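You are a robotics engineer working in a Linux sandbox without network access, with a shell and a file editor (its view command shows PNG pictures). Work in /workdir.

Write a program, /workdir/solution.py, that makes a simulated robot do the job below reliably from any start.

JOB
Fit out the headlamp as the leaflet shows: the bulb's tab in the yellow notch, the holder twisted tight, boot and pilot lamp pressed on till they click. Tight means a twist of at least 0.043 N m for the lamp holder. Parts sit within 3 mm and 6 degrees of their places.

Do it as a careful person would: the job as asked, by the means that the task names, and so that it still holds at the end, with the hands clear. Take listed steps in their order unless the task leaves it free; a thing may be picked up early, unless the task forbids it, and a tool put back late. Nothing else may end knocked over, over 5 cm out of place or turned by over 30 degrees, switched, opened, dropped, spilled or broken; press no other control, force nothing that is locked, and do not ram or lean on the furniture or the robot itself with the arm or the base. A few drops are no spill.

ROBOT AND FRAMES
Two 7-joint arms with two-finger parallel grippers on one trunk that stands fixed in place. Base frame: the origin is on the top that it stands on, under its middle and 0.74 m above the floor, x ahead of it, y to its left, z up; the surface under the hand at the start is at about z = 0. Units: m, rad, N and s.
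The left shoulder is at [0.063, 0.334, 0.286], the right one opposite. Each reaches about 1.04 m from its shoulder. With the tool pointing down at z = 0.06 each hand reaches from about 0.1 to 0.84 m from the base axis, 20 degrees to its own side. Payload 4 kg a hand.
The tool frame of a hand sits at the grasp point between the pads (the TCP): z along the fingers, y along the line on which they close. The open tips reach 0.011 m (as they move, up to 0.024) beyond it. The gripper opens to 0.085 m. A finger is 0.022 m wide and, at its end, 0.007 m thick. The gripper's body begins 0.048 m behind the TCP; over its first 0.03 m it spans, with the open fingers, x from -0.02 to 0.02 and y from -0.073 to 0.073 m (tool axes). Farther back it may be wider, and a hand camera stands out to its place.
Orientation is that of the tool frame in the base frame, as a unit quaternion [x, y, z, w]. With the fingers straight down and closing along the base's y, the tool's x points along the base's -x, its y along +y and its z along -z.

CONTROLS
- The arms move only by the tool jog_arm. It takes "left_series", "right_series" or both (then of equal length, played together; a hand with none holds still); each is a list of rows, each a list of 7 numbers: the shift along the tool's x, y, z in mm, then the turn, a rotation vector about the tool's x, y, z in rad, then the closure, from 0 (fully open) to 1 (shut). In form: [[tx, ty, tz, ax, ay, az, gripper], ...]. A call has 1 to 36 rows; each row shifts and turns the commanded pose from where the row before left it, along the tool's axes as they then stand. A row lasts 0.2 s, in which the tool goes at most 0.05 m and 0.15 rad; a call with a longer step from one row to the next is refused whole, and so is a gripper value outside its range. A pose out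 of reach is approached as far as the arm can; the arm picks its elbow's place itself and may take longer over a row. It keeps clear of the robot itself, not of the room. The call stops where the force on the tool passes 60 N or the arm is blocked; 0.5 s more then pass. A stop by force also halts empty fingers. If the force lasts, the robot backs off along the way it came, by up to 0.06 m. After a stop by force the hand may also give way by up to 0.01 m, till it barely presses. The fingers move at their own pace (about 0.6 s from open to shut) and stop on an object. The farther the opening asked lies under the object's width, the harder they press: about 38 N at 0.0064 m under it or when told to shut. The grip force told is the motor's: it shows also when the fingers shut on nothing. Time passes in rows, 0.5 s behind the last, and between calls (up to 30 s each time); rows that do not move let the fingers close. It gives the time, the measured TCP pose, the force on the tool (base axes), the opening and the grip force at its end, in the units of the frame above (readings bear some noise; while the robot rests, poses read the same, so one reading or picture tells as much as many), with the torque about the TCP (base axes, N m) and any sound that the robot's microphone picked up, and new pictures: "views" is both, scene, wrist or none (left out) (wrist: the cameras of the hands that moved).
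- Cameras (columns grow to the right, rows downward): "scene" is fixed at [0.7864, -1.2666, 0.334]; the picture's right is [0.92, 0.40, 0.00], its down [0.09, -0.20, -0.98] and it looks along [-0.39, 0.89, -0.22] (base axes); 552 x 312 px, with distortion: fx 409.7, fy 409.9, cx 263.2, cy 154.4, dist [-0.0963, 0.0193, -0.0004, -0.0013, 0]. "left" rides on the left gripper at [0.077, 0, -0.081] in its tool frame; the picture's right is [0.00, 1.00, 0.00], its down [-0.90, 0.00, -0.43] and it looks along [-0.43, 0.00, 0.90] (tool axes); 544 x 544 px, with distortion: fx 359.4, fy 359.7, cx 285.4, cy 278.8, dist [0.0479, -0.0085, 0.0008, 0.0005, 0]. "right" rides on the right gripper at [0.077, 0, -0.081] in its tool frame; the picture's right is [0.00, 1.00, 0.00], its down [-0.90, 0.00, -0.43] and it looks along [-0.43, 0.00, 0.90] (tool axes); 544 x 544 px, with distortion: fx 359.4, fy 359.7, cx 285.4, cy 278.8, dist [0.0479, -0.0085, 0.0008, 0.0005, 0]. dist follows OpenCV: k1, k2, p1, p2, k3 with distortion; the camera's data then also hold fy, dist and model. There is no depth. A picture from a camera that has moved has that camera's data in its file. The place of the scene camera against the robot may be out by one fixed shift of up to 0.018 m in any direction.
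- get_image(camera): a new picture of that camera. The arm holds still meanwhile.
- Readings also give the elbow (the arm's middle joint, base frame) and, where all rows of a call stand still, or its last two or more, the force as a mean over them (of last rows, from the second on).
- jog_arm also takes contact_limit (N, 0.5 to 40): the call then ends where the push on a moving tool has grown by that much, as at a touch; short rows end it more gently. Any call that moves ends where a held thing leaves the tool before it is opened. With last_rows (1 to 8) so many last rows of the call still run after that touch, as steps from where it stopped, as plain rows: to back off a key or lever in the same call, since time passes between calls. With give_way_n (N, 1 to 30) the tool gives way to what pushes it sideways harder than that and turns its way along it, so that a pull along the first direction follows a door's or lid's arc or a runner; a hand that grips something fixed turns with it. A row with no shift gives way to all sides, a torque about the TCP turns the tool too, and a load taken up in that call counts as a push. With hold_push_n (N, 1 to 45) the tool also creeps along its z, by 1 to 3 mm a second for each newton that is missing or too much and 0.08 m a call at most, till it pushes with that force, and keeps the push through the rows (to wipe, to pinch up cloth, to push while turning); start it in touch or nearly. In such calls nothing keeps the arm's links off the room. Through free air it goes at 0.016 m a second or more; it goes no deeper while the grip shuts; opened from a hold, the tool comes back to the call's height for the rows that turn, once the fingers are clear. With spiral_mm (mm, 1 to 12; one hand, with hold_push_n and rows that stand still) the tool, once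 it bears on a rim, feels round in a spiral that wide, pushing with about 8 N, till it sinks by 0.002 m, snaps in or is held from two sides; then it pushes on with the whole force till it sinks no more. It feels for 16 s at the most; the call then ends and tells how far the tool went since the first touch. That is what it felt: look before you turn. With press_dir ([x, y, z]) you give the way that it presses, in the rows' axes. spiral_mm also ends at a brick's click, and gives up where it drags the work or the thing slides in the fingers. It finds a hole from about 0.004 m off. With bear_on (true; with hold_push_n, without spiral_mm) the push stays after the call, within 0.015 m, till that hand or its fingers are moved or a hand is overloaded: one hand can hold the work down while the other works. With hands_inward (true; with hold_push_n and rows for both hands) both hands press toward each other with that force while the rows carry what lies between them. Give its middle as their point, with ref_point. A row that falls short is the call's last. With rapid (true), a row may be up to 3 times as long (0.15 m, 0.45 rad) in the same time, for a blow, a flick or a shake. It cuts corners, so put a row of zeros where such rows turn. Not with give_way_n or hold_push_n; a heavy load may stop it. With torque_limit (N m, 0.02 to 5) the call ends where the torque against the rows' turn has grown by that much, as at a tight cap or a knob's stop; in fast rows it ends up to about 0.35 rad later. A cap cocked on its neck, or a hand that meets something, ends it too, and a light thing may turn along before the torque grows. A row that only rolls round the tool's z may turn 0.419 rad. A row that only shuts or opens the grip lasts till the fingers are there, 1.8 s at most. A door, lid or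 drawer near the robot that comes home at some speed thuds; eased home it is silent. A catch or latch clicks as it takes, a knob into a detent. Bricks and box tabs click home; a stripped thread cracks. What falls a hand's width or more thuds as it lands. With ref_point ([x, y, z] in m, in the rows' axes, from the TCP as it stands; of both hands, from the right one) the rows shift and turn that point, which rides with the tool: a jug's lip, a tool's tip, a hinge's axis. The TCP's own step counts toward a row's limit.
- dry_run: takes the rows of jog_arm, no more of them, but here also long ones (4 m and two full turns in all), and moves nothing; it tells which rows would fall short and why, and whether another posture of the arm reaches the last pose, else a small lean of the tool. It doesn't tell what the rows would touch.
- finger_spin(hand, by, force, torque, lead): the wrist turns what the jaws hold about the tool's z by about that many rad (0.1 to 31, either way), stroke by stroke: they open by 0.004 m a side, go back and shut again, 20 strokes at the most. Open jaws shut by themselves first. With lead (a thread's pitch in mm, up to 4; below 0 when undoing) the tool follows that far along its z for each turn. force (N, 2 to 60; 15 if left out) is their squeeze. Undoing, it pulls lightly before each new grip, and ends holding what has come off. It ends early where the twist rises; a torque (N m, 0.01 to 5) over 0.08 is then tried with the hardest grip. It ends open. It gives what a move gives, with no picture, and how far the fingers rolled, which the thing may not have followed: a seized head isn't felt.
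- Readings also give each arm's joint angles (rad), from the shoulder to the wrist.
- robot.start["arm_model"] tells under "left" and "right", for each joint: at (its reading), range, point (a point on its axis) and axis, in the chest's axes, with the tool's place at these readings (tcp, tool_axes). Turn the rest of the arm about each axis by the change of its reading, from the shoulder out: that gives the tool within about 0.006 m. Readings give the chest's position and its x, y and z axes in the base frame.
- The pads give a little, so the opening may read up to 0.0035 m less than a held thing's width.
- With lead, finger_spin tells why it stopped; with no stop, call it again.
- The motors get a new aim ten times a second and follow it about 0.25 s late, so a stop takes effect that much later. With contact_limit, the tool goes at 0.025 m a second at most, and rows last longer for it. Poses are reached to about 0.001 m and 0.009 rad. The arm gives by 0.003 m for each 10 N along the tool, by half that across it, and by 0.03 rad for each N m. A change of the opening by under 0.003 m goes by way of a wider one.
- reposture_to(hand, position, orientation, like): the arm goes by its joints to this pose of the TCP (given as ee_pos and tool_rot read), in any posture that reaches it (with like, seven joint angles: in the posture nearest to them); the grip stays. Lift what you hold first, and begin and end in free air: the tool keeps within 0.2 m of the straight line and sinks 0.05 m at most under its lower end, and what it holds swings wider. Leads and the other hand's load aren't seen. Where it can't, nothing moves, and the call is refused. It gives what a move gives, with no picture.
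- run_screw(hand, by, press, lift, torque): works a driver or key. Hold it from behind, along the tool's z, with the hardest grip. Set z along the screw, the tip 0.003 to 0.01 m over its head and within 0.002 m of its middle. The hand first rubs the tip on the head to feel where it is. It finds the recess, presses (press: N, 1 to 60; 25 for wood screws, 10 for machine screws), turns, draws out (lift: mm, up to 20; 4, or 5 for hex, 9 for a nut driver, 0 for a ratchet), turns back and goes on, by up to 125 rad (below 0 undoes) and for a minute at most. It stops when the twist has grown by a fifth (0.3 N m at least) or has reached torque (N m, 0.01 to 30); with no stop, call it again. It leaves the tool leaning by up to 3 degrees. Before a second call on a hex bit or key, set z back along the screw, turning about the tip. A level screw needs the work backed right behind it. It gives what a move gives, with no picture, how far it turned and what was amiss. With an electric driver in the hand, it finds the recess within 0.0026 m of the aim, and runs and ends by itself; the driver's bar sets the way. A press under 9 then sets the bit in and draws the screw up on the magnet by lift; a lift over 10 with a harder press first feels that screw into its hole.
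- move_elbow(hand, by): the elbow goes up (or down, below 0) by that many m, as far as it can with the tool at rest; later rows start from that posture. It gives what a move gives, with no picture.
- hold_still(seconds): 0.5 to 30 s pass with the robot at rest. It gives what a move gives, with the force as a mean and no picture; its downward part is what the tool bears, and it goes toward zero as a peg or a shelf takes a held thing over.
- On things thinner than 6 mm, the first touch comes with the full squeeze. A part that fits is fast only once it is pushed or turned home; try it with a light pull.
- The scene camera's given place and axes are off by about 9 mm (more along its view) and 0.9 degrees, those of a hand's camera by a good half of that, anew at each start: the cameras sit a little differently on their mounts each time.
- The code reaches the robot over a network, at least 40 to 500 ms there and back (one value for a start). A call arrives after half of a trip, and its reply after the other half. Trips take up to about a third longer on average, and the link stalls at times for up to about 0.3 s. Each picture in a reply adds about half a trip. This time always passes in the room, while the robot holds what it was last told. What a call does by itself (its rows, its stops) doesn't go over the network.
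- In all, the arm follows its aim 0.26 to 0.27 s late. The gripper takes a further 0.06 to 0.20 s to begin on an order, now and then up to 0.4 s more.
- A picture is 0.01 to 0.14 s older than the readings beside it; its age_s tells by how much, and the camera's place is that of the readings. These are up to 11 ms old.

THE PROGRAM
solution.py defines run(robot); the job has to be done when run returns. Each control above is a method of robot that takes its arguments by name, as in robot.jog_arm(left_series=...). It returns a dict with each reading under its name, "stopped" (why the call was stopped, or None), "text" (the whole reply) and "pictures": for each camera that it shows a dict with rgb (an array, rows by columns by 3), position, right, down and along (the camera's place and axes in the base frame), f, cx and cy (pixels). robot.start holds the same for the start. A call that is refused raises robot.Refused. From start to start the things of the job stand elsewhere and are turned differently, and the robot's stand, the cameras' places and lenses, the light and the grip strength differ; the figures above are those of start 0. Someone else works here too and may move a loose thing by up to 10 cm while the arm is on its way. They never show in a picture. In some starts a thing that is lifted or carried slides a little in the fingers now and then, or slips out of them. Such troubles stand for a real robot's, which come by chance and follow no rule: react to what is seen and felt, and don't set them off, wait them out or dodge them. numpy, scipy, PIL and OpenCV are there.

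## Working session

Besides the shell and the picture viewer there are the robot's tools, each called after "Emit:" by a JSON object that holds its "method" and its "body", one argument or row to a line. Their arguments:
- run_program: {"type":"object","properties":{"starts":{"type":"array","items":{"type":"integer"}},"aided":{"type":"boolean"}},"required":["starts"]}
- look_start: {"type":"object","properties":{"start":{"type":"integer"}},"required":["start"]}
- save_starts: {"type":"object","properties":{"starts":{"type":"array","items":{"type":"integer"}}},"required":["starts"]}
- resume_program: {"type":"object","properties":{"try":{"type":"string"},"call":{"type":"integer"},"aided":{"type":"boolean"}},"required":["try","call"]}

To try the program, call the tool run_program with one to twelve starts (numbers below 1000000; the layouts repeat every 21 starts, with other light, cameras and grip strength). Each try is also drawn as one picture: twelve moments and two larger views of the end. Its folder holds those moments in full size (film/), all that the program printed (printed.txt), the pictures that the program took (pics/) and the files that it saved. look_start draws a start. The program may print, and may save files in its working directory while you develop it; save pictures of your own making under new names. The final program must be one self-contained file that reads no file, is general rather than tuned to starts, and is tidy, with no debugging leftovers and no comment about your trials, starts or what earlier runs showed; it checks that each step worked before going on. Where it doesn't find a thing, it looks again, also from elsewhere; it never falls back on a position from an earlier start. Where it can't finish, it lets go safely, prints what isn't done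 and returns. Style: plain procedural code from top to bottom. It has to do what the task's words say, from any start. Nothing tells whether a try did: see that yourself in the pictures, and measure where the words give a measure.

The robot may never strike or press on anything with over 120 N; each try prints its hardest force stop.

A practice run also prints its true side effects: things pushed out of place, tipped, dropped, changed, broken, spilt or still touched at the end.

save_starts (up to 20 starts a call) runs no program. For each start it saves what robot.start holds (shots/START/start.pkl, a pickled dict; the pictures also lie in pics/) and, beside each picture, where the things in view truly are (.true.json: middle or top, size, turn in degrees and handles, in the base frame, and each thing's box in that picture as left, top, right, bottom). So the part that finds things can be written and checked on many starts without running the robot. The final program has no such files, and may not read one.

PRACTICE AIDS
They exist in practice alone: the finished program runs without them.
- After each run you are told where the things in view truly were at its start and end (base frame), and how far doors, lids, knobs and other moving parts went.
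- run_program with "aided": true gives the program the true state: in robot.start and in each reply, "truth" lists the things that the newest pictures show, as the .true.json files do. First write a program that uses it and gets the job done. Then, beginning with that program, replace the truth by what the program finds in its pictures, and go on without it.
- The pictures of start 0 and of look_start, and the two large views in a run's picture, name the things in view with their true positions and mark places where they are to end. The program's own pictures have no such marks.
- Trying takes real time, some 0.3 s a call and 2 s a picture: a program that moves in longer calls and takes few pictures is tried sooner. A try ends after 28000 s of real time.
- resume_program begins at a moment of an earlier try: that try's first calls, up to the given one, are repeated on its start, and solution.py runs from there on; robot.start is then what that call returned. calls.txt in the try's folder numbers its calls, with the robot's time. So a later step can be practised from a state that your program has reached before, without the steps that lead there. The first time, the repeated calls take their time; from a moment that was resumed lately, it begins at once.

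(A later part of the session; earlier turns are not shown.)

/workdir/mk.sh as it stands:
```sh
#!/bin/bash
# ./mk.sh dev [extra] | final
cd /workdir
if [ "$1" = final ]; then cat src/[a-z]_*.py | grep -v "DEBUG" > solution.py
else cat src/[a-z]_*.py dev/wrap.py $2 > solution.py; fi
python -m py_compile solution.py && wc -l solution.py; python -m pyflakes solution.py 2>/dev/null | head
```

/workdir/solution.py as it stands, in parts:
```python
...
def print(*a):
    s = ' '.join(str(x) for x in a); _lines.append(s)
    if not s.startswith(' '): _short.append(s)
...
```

View /workdir/runs/019_start112/film.png

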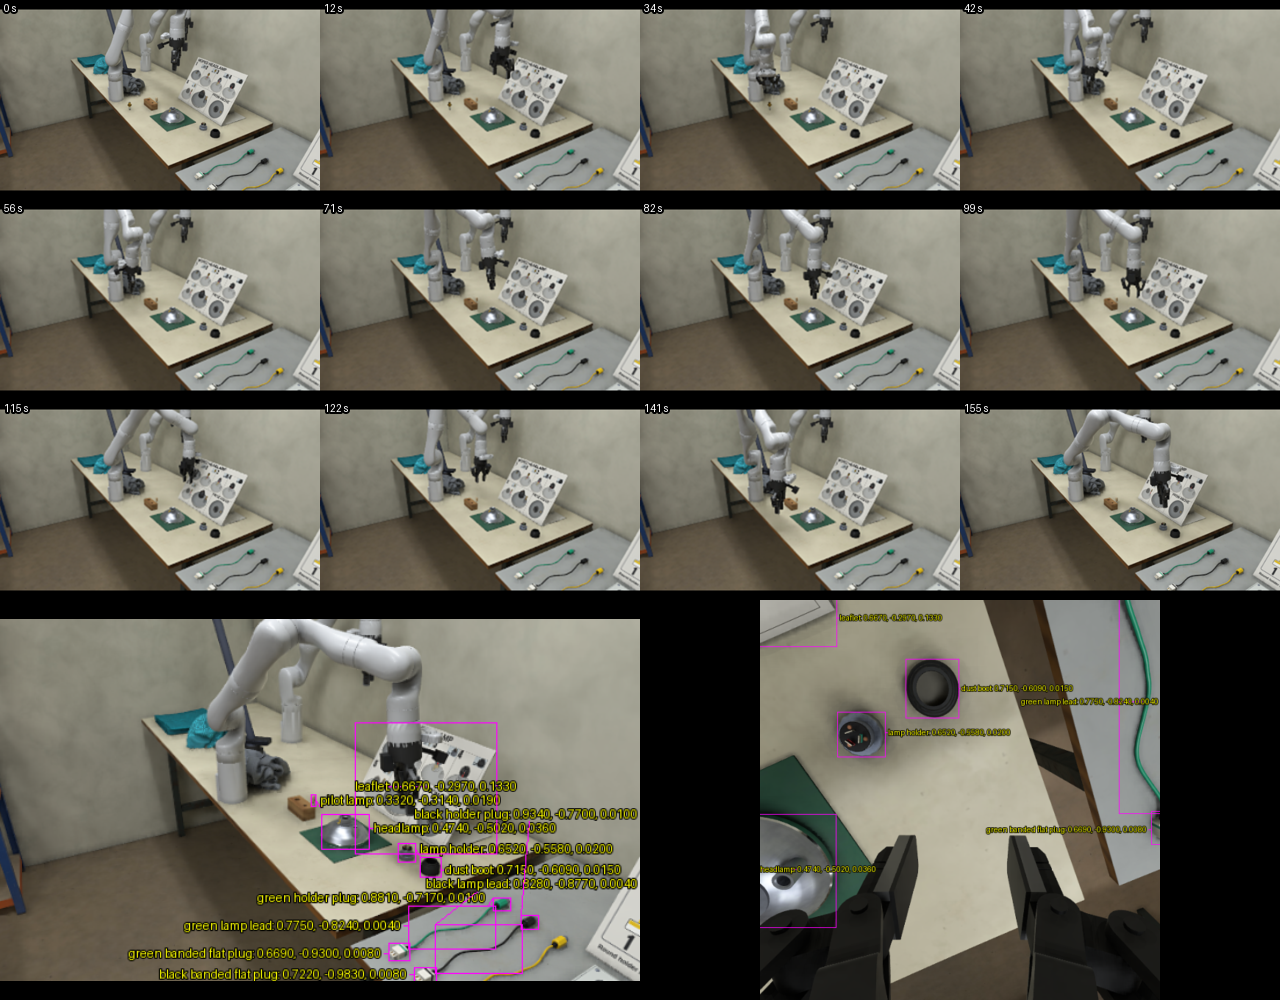

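```bash
cd /workdir && ./mk.sh final && grep -c DEBUG solution.py; grep -n '.\{121,\}' solution.py; wc -l solution.py; python -m pyflakes solution.py 2>&1 | head; python -c "import ast;ast.parse(open('solution.py').read());print('ok')"
```

```text
1453 solution.py
0
1453 solution.py
python3.13: No module named pyflakes
ok
```

```bash
cd /workdir && sed -n 1,420p solution.py
```

```text
"""Fit out a headlamp with one arm: bulb, lamp holder, dust boot and pilot lamp, in that order.

The hand's camera is first calibrated on the square mat under the headlamp. Then each part in turn is found by fitting
its shape to pictures, picked up, lined up by sight, pushed in, and looked at again. A part that lies on its side is
stood up first, and one that is moved or dropped is looked for anew. Units are m, rad and N unless marked otherwise.
"""
import itertools
import math
from types import SimpleNamespace as Bag

import cv2
import numpy as np
from scipy.ndimage import distance_transform_edt, gaussian_filter1d, map_coordinates
from scipy.spatial.transform import Rotation

MM = 0.001
UP = np.array([0.0, 0.0, 1.0])
DEGREES = np.radians(np.arange(360))
MAT_TOP = 3 * MM
MAT_HALF = 95 * MM
LAMP_RIM = 68.4 * MM

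arm = Bag()     # the robot, the working hand, its last reading and its commanded pose
cam = Bag()     # the hand camera's mount and the table's colour as that camera sees it
lamp = Bag()    # the headlamp's axis, the direction of its pilot socket and that of its yellow notch
table = Bag()   # the mat's middle, the leaflet's place and a map of where the table is bare


# ---------------------------------------------------------------- geometry

def heading(angle):
    """The level unit vector in this direction."""
    return np.stack([np.cos(angle), np.sin(angle), np.zeros_like(angle, float)], -1)


def bearing(vector):
    return math.atan2(vector[1], vector[0])


def wrap(angle, lowest=-math.pi):
    return (angle - lowest) % (2 * math.pi) + lowest


def unit(vectors):
    return vectors / (np.linalg.norm(vectors, axis=-1, keepdims=True) + 1e-12)


def dot(a, b):
    return (a * b).sum(-1)


def apart(a, b):
    """The level distance between points."""
    return np.linalg.norm((a - b)[..., :2], axis=-1)


def turn(rotvec):
    return Rotation.from_rotvec(rotvec).as_matrix()


def at_height(point, z):
    return np.array([point[0], point[1], z])


def circle(centre, radius, angles):
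    return centre + radius * heading(angles)


def ramp(values, low, high):
    """0 at low, 1 at high, straight between them."""
    return np.clip((values - low) / (high - low), 0, 1)


def solve(residuals, start, scales, spread=30.0, expected=None):
    """Robust Gauss-Newton, one round for each scale. spread keeps the result near what is expected."""
    x = np.array(start, float)
    expected = x.copy() if expected is None else np.array(expected, float)
    prior = np.ones(len(x)) / np.square(spread)
    for scale in scales:
        r = residuals(x)
        slopes = np.array([(residuals(x + 1e-6 * e) - r) / 1e-6 for e in np.eye(len(x))]).T
        slopes[np.abs(slopes) > 1e6] = 0
        weighted = slopes / (1 + (r / scale) ** 2)[:, None]
        x -= np.linalg.solve(slopes.T @ weighted + np.diag(prior), weighted.T @ r + prior * (x - expected))
    return x


# ---------------------------------------------------------------- pictures

def make_view(picture, tcp=None, tool=None, opening=None):
    """A picture with its lens and place; with a tool pose, the place follows from the camera's mount."""
    view = Bag(rgb=picture["rgb"].astype(np.float32), tcp=tcp, tool=tool, opening=opening, tint=None, clear=None,
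               lens=np.array([[picture["f"], 0, picture["cx"]], [0, picture["fy"], picture["cy"]], [0, 0, 1]]),
               dist=np.array(picture["dist"], float), eye=np.array(picture["position"], float),
               axes=np.column_stack([picture["right"], picture["down"], picture["along"]]))
    if tcp is not None:
        place_view(view, cam.at, cam.axes)
    return view


def place_view(view, at, axes):
    view.eye, view.axes = view.tcp + view.tool @ at, view.tool @ axes


def project(view, points):
    """The pixels at which the view shows these points."""
    local = (np.asarray(points) - view.eye) @ view.axes
    depth = np.maximum(local[..., 2], 5 * MM)
    x, y = local[..., 0] / depth, local[..., 1] / depth
    k1, k2, p1, p2, k3 = view.dist
    r2 = np.minimum(x * x + y * y, 1.6)
    gain = 1 + r2 * (k1 + r2 * (k2 + r2 * k3))
    u = x * gain + 2 * p1 * x * y + p2 * (r2 + 2 * x * x)
    v = y * gain + 2 * p2 * x * y + p1 * (r2 + 2 * y * y)
    return np.stack([u * view.lens[0, 0] + view.lens[0, 2], v * view.lens[1, 1] + view.lens[1, 2]], -1)


def sight_lines(view, pixels):
    """The rays through these pixels, in the camera's axes."""
    flat = cv2.undistortPoints(np.asarray(pixels, float).reshape(-1, 1, 2), view.lens, view.dist).reshape(-1, 2)
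    return np.column_stack([flat, np.ones(len(flat))])


def on_plane(view, pixels, z):
    """The points at this height that these pixels show."""
    rays = sight_lines(view, pixels) @ view.axes.T
    return view.eye + rays * ((z - view.eye[2]) / np.minimum(rays[:, 2], -0.02))[:, None]


def sample(image, pixels):
    """The image between its pixels; zero outside it."""
    if image.ndim == 3:
        return np.stack([sample(image[..., c], pixels) for c in range(image.shape[2])], -1)
    return map_coordinates(image, [pixels[..., 1], pixels[..., 0]], order=1, cval=0.0)


def finger_tip(opening):
    """How far the fingertips reach beyond the TCP at this opening."""
    swing = min(0.8, max(0.0, opening / 2 - 5 * MM) / 0.057)
    return 24 * MM - 0.057 * (1 - math.sqrt(1 - swing ** 2))


def clear_of_fingers(view):
    """1 where the picture shows the room, 0 on the fingers and along its border."""
    if view.clear is None:
        view.clear = np.zeros(view.rgb.shape[:2], np.float32)
        view.clear[3:-3, 3:-3] = 1
        gap, tip = view.opening / 2, finger_tip(view.opening)
        pad = list(itertools.product((-0.012, 0.012), (gap - 0.0005, gap + 0.009), (tip + 0.001, tip - 0.04)))
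        link = [(x, gap + y, tip - z) for x in (-0.008, 0.008)
                for y, z in ((0.004, 0.006), (0.014, 0.012), (0.02, 0.04), (0.004, 0.04))]
        flank = (gap, tip - 0.04), (gap + 0.025, tip - 0.036), (0.075, -0.045), (0.075, -0.065), (gap * 0.7, -0.065)
        knuckle = [(x, y, z) for x in (-0.005, 0.02) for y, z in flank]
        for side in (1, -1):
            for block in (pad, link, knuckle):
                corners = project(view, view.tcp + (np.array(block) * [1, side, 1]) @ view.tool.T)
                cv2.fillConvexPoly(view.clear, cv2.convexHull(np.round(corners).astype(np.int32)), 0)
    return view.clear


def greenness(rgb):
    return (rgb[..., 1] - np.maximum(rgb[..., 0], 0.9 * rgb[..., 2])) / (rgb.sum(-1) + 10)


def find_edges(image, pixels, normals, reach):
    """Along each normal, the offset and strength of the sharpest change, nearer ones preferred."""
    steps = np.arange(-reach - 2, reach + 2.01, 0.5)
    profiles = sample(image, pixels[:, None] + normals[:, None] * steps[:, None])
    change = gaussian_filter1d(profiles, 1.4, axis=1, order=1, mode="nearest") * 2
    strength = np.linalg.norm(change, axis=-1) if image.ndim == 3 else np.maximum(change, 0)
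    before, here, after = strength[:, 3:-5], strength[:, 4:-4], strength[:, 5:-3]
    peaks = here * (here >= before) * (here >= after)
    rows, best = np.arange(len(pixels)), np.argmax(np.sqrt(peaks) * np.exp(-(steps[4:-4] / reach) ** 2), 1)
    a, b, c = before[rows, best], here[rows, best], after[rows, best]
    return steps[4:-4][best] + 0.25 * np.clip((a - c) / (a - 2 * b + c - 1e-9), -1, 1), peaks[rows, best]


# ---------------------------------------------------------------- the mat, and the camera's mount

def find_mat(view):
    """The green patch that has the mat's size: its outline in pixels, its middle and its turn; or None."""
    green = (cv2.GaussianBlur(greenness(view.rgb), (0, 0), 0.8) > 0.045).astype(np.uint8)
    for line in cv2.findContours(green, cv2.RETR_EXTERNAL, cv2.CHAIN_APPROX_NONE)[0]:
        if len(line) > 60:
            middle, size, degrees = cv2.minAreaRect(on_plane(view, line[:, 0], MAT_TOP)[:, :2].astype(np.float32))
            if np.abs(np.array(size) - 2 * MAT_HALF).max() < 0.035:
                return Bag(line=line[:, 0].astype(float), middle=at_height(middle, 0), yaw=math.radians(degrees))
    return None


def mat_edge_rays(view, line):
    """Rays through the mat's edge, where the bare table lies beside it."""
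    along = unit(gaussian_filter1d(line, 4, axis=0, order=1, mode="wrap"))[::4]
    pixels, outward = line[::4], along[:, ::-1] * [-1, 1]
    red = view.rgb[..., 0]
    inside, outside = sample(red, pixels - 5 * outward), sample(red, pixels + 5 * outward)
    offsets, _ = find_edges(red, pixels, outward, 4)
    return sight_lines(view, (pixels + outward * offsets[:, None])[(outside > 2 * inside) & (inside > 0)])


def mat_misfit(view, rays, x, y, yaw):
    """Each ray's distance in pixels from the nearest side of the mat."""
    misfits = []
    for side in range(4):
        outward = heading(yaw + side * math.pi / 2)
        point = np.array([x, y, MAT_TOP]) + outward * MAT_HALF
        if (view.eye - point) @ outward > 0:
            point[2] = 0
        normal = np.cross(np.cross(UP, outward), point - view.eye) @ view.axes
        misfits.append(rays @ normal / math.hypot(normal[0], normal[1]) * view.lens[0, 0])
    return np.take_along_axis(np.array(misfits), np.abs(misfits).argmin(0)[None], 0)[0]


def calibrate(views):
    """Fits the camera's mount to the mat's edges. Gives the mat's middle and turn, or None."""
    seen = [(view, mat) for view in views if (mat := find_mat(view))]
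    if len(seen) < 4:
        return None
    edges, first = [(view, mat_edge_rays(view, mat.line)) for view, mat in seen], seen[0][1]

    def misfit(x):
        for view, _ in edges:
            place_view(view, cam.at + x[:3], cam.axes @ turn(x[3:6]))
        return np.concatenate([mat_misfit(view, rays, *x[6:]) for view, rays in edges])

    x = solve(misfit, [0, 0, 0, 0, 0, 0, *first.middle[:2], first.yaw], [20, 10, 5, 3, 2, 1, 1, 0.7, 0.7])
    good = np.median(np.abs(misfit(x))) < 1.0
    if good:
        cam.at, cam.axes = cam.at + x[:3], cam.axes @ turn(x[3:6])
    for view in views:
        place_view(view, cam.at, cam.axes)
    return (np.array([x[6], x[7], 0]), x[8]) if good else None


# ---------------------------------------------------------------- the parts as stacks of cylinders

NOTHING, GLASS, BRASS, BLACK, SLATE, TAN, GROUND, WOOD, PAPER = range(9)

# Heights are from a part's foot, the end that goes in first. In stack (radius, bottom, top, material), bores (radius,
# height) and grips (width, bottom, top) they are in mm. The first grip is the one for fitting.
#   sunk: pieces of the stack that the headlamp hides    tilts: degrees at which it can lie
#   slack: degrees from which it drops back on its foot  steepest: the hand's largest lean in fitting it
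#   opening: of the fingers round it                     tips: the fingertips' lowest place in fitting it
#   entry, seat, home: its foot's height above the table just clear of the headlamp, pushed in, and finished
#   push: the force that seats it                        leeway: how far above its seat it is still in its hole
BULB = Bag(
    name="bulb", colour=BRASS, height=52 * MM, middle=38 * MM, radius=11 * MM, bores=[], sunk=4,
    stack=[(4.1, 0.3, 3.4, BLACK), (5.5, 3.4, 5, BLACK), (6.8, 5, 25.8, GLASS), (7.6, 25.8, 34.3, BRASS),
           (13.5, 34.3, 35.2, BRASS), (7.2, 35.2, 49.8, BRASS), (7.2, 49.8, 50.5, BLACK), (6.4, 50.5, 51.6, BLACK)],
    tilts=(76, 112), slack=0, steepest=65, grips=[(14.7, 39, 50), (15.2, 24, 32)], opening=42 * MM, tips=38.5 * MM,
    entry=74 * MM, seat=33 * MM, home=33 * MM, push=4, leeway=10 * MM, clicks=False)
HOLDER = Bag(
    name="lamp holder", colour=SLATE, height=40 * MM, middle=12 * MM, radius=20 * MM, bores=[], sunk=0,
    stack=[(20.25, 0.5, 12.6, SLATE), (13, 12.6, 28.2, SLATE), (13, 28.2, 30.7, BLACK)],
    tilts=(110, 90), slack=25, steepest=30, grips=[(26.7, 16.5, 30), (40.5, 1, 12)], opening=56 * MM, tips=15.5 * MM,
    entry=89 * MM, seat=62 * MM, home=59 * MM, push=7, leeway=4 * MM, clicks=False)
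BOOT = Bag(
    name="dust boot", colour=BLACK, height=30 * MM, middle=14 * MM, radius=24 * MM, sunk=0,
    bores=[(20.5, 0), (14, 30), (14, 26)],
    stack=[(24.1, 0.5, 17.5, BLACK), (23, 17.5, 21, BLACK), (20, 21, 25.8, BLACK), (17, 25.8, 30.6, BLACK)],
    tilts=(90, 115), slack=25, steepest=30, grips=[(48, 6, 17)], opening=68 * MM, tips=5 * MM,
    entry=103 * MM, seat=55 * MM, home=55 * MM, push=12, leeway=7 * MM, clicks=True)
PILOT = Bag(
    name="pilot lamp", colour=TAN, height=37 * MM, middle=25 * MM, radius=9 * MM, bores=[], sunk=2,
    stack=[(4.6, 1, 10.5, GLASS), (5.1, 10.5, 16.4, TAN), (8.35, 16.4, 19.6, TAN), (7.45, 19.6, 35.4, TAN),
           (6.35, 35.4, 37.1, TAN)],
    tilts=(90,), slack=0, steepest=60, grips=[(16, 23, 35), (16.5, 16, 27)], opening=34 * MM, tips=19.5 * MM,
    entry=67 * MM, seat=45 * MM, home=45 * MM, push=11, leeway=5 * MM, clicks=True)
PARTS = (BULB, HOLDER, BOOT, PILOT)


def render(part, foot, axis, view, rays):
    """What each ray (base axes) meets of a part standing on foot along axis: its material, and the point."""
    start = view.eye - foot
    z0, dz = start @ axis, rays @ axis
    dz = np.where(np.abs(dz) < 1e-9, 1e-9, dz)
    flat0, flat = start - z0 * axis, rays - dz[:, None] * axis
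    a, b, c = (flat * flat).sum(1) + 1e-12, flat @ flat0, flat0 @ flat0
    material, depth = np.zeros(len(rays), np.uint8), np.full(len(rays), 9.0)
    for radius, bottom, top, made_of in part.stack:
        root = np.sqrt(np.maximum(b * b - a * (c - (radius * MM) ** 2), 0))
        ends = (bottom * MM - z0) / dz, (top * MM - z0) / dz
        enter = np.maximum((-b - root) / a, np.minimum(*ends))
        hit = (enter < np.minimum((-b + root) / a, np.maximum(*ends))) & (enter < depth)
        material[hit], depth[hit] = made_of, enter[hit]
    if part.bores:
        reach = [((z * MM - z0) / dz, radius * MM) for radius, z in part.bores]
        material[np.all([a * t * t + 2 * b * t + c < radius ** 2 for t, radius in reach], 0)] = NOTHING
    return material, view.eye + rays * depth[:, None]


def window(view, centre, radius, cells):
    """A square of about cells x cells pixels round a point, with their rays."""
    distance = max(0.03, (centre - view.eye) @ view.axes[:, 2])
    half = radius / distance * view.lens[0, 0] * np.linalg.norm(centre - view.eye) / distance
    step = max(1.0, 2 * half / cells)
    offsets = np.arange(-half, half, step)
    pixels = np.stack(np.meshgrid(offsets, offsets), -1) + project(view, centre)
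    return pixels, sight_lines(view, pixels) @ view.axes.T, step


def outline(part, foot, axis, view):
    """Points where a material of the part ends in the picture: pixels, outward normals, places."""
    pixels, rays, step = window(view, foot + axis * part.height / 2, 34 * MM, 220)
    material, places = render(part, foot, axis, view, rays)
    material, places = material.reshape(pixels.shape[:2]), places.reshape(*pixels.shape[:2], 3)
    found = [(np.zeros((0, 2)), np.zeros((0, 2)), np.zeros((0, 3)))]
    for made_of in (BRASS, BLACK, SLATE, TAN):
        for line in cv2.findContours((material == made_of).astype(np.uint8), cv2.RETR_LIST, cv2.CHAIN_APPROX_NONE)[0]:
            if len(line) > 20:
                along = gaussian_filter1d(line[:, 0].astype(float), 2, axis=0, order=1, mode="wrap")
                straight = np.linalg.norm(along, axis=1) > 0.85
                (x, y), normals = line[straight, 0].T, unit(along[straight])[:, ::-1] * [-1, 1]
                found.append((pixels[y, x] + 0.45 * step * normals, normals, places[y, x]))
    pixels, normals, places = (np.concatenate(column) for column in zip(*found))
    clear = clear_of_fingers(view)
    keep = (sample(clear, pixels + 3 * normals) > 0.9) & (sample(clear, pixels - 2 * normals) > 0.9)
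    return pixels[keep], normals[keep], places[keep]


# ---------------------------------------------------------------- colours

def learn_table(views, middle, yaw):
    """Takes the table's colour from a band round the mat."""
    band = [middle + turn(UP * (yaw + side * math.pi / 2)) @ [MAT_HALF + gap, along, 0]
            for side in range(4) for gap in (0.015, 0.03) for along in np.linspace(-0.1, 0.1, 21)]
    colours = np.concatenate([sample(view.rgb, project(view, band)) for view in views])
    cam.table = np.median(colours[colours.sum(1) > 0.6 * np.median(colours.sum(1))], 0)


def tint(view):
    """Each pixel against the table's colour: log brightness, redness and yellowness."""
    if view.tint is None:
        share = view.rgb / cam.table.astype(np.float32)
        level = share.mean(2)
        hue = cv2.GaussianBlur((share[..., :2] - share[..., 1:]) / (level[..., None] + 0.08), (0, 0), 0.7)
        view.tint = np.dstack([np.log(level + 0.08), hue])
    return view.tint


def likeness(tints, material):
    """How well these tints suit a material, from 0 to 1."""
    light, red, yellow = tints[..., 0], tints[..., 1], tints[..., 2]
    if material == BRASS:
        return ramp(yellow - red, 0.08, 0.18) * ramp(red, 0.0, 0.05)
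    if material == BLACK:
        return ramp(light, -0.7, -1.15) * ramp(np.abs(red), 0.2, 0.1)
    if material == SLATE:
        return ramp(red + 0.5 * yellow, -0.01, -0.06) * ramp(red, -0.18, -0.12) * ramp(light, -1.5, -1.2)
    if material == TAN:
        return (ramp(red + 0.02 * light, 0.02, 0.045) * ramp(red + 0.08 * light, 0.14, 0.1)
                * ramp(yellow - red, -0.035, -0.01) * ramp(yellow - red, 0.16, 0.11))
    if material == WOOD:
        return ramp(red + 0.08 * light, 0.1, 0.14) * ramp(yellow - red, 0.1, 0.04)
    if material == PAPER:
        return ramp(yellow + 0.07 * light, -0.02, -0.035) * ramp(red, -0.25, -0.15)
    if material == GLASS:
        return 0.35 + 0.5 * ramp(red + yellow, 0.02, -0.04) * ramp(red, -0.3, -0.2)
    beige = ramp(np.abs(red + 0.02 * light), 0.04, 0.025) * ramp(np.abs(yellow + 0.07 * light), 0.07, 0.045)
    return np.maximum(beige * ramp(light, -1.1, -0.8), ramp(red, -0.15, -0.25))


def seen_mean(views, points, measure):
    """The mean of a measure of the tints at these points, over the views that show them."""
    total, count = 0.0, 1e-3
    for view in views:
        pixels = project(view, points)
        clear = sample(clear_of_fingers(view), pixels)
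        total, count = total + measure(sample(tint(view), pixels)) * clear, count + clear
    return total / count


def snap_to_edges(part, views, place, start, spread, reaches=(5, 3, 2, 2)):
    """Fits the part's outline to the edges in the views. place(x) gives its foot and axis.
    Gives x and the share of the outline that then lies on an edge."""
    x, share = np.array(start, float), 0.0
    for reach in reaches:
        foot, axis = place(x)
        matches, count = [], 0
        for view in views:
            pixels, normals, places = outline(part, foot, axis, view)
            if len(pixels):
                offsets, strength = find_edges(tint(view) * np.float32([1, 2.5, 2.5]), pixels, normals, reach)
                edge, weight = dot(project(view, places), normals) + offsets, np.sqrt(ramp(strength, 0.012, 0.06))
                matches.append((view, places - foot, normals, edge, weight))
                count += len(pixels)
        if count < 20:
            return x, 0.0

        def misfit(y):
            new_foot, new_axis = place(y)
            swing = turn(np.cross(axis, new_axis))
            return np.concatenate([(dot(project(view, new_foot + arms @ swing.T), normals) - edge) * weight
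                                   for view, arms, normals, edge, weight in matches])

        x = solve(misfit, x, [reach / 2, reach / 3], spread / math.sqrt(count / 12), start)
        weight = np.concatenate([match[4] for match in matches])
        share = np.mean(weight * (np.abs(misfit(x)) < 1.2 * weight))
    return x, share


# ---------------------------------------------------------------- finding the parts

def ground_grid(centre, half, z, cell):
    """A level square of points round the centre."""
    offsets = np.arange(-half, half + cell / 2, cell)
    x, y = np.meshgrid(offsets + centre[0], offsets + centre[1])
    return np.stack([x, y, np.full_like(x, z)], -1)


def disc_mean(image, inner, outer):
    """The mean over a ring round each cell; radii in cells."""
    offsets = np.arange(-math.ceil(outer), math.ceil(outer) + 1)
    distance = np.hypot(*np.meshgrid(offsets, offsets))
    ring = ((distance >= inner) & (distance <= outer)).astype(np.float32)
    return cv2.filter2D(image.astype(np.float32), -1, ring / ring.sum(), borderType=cv2.BORDER_CONSTANT)


def sightings(part, views, centre, half):
    """Places where a patch of the part's colour and size has table round it, the likeliest first."""
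```

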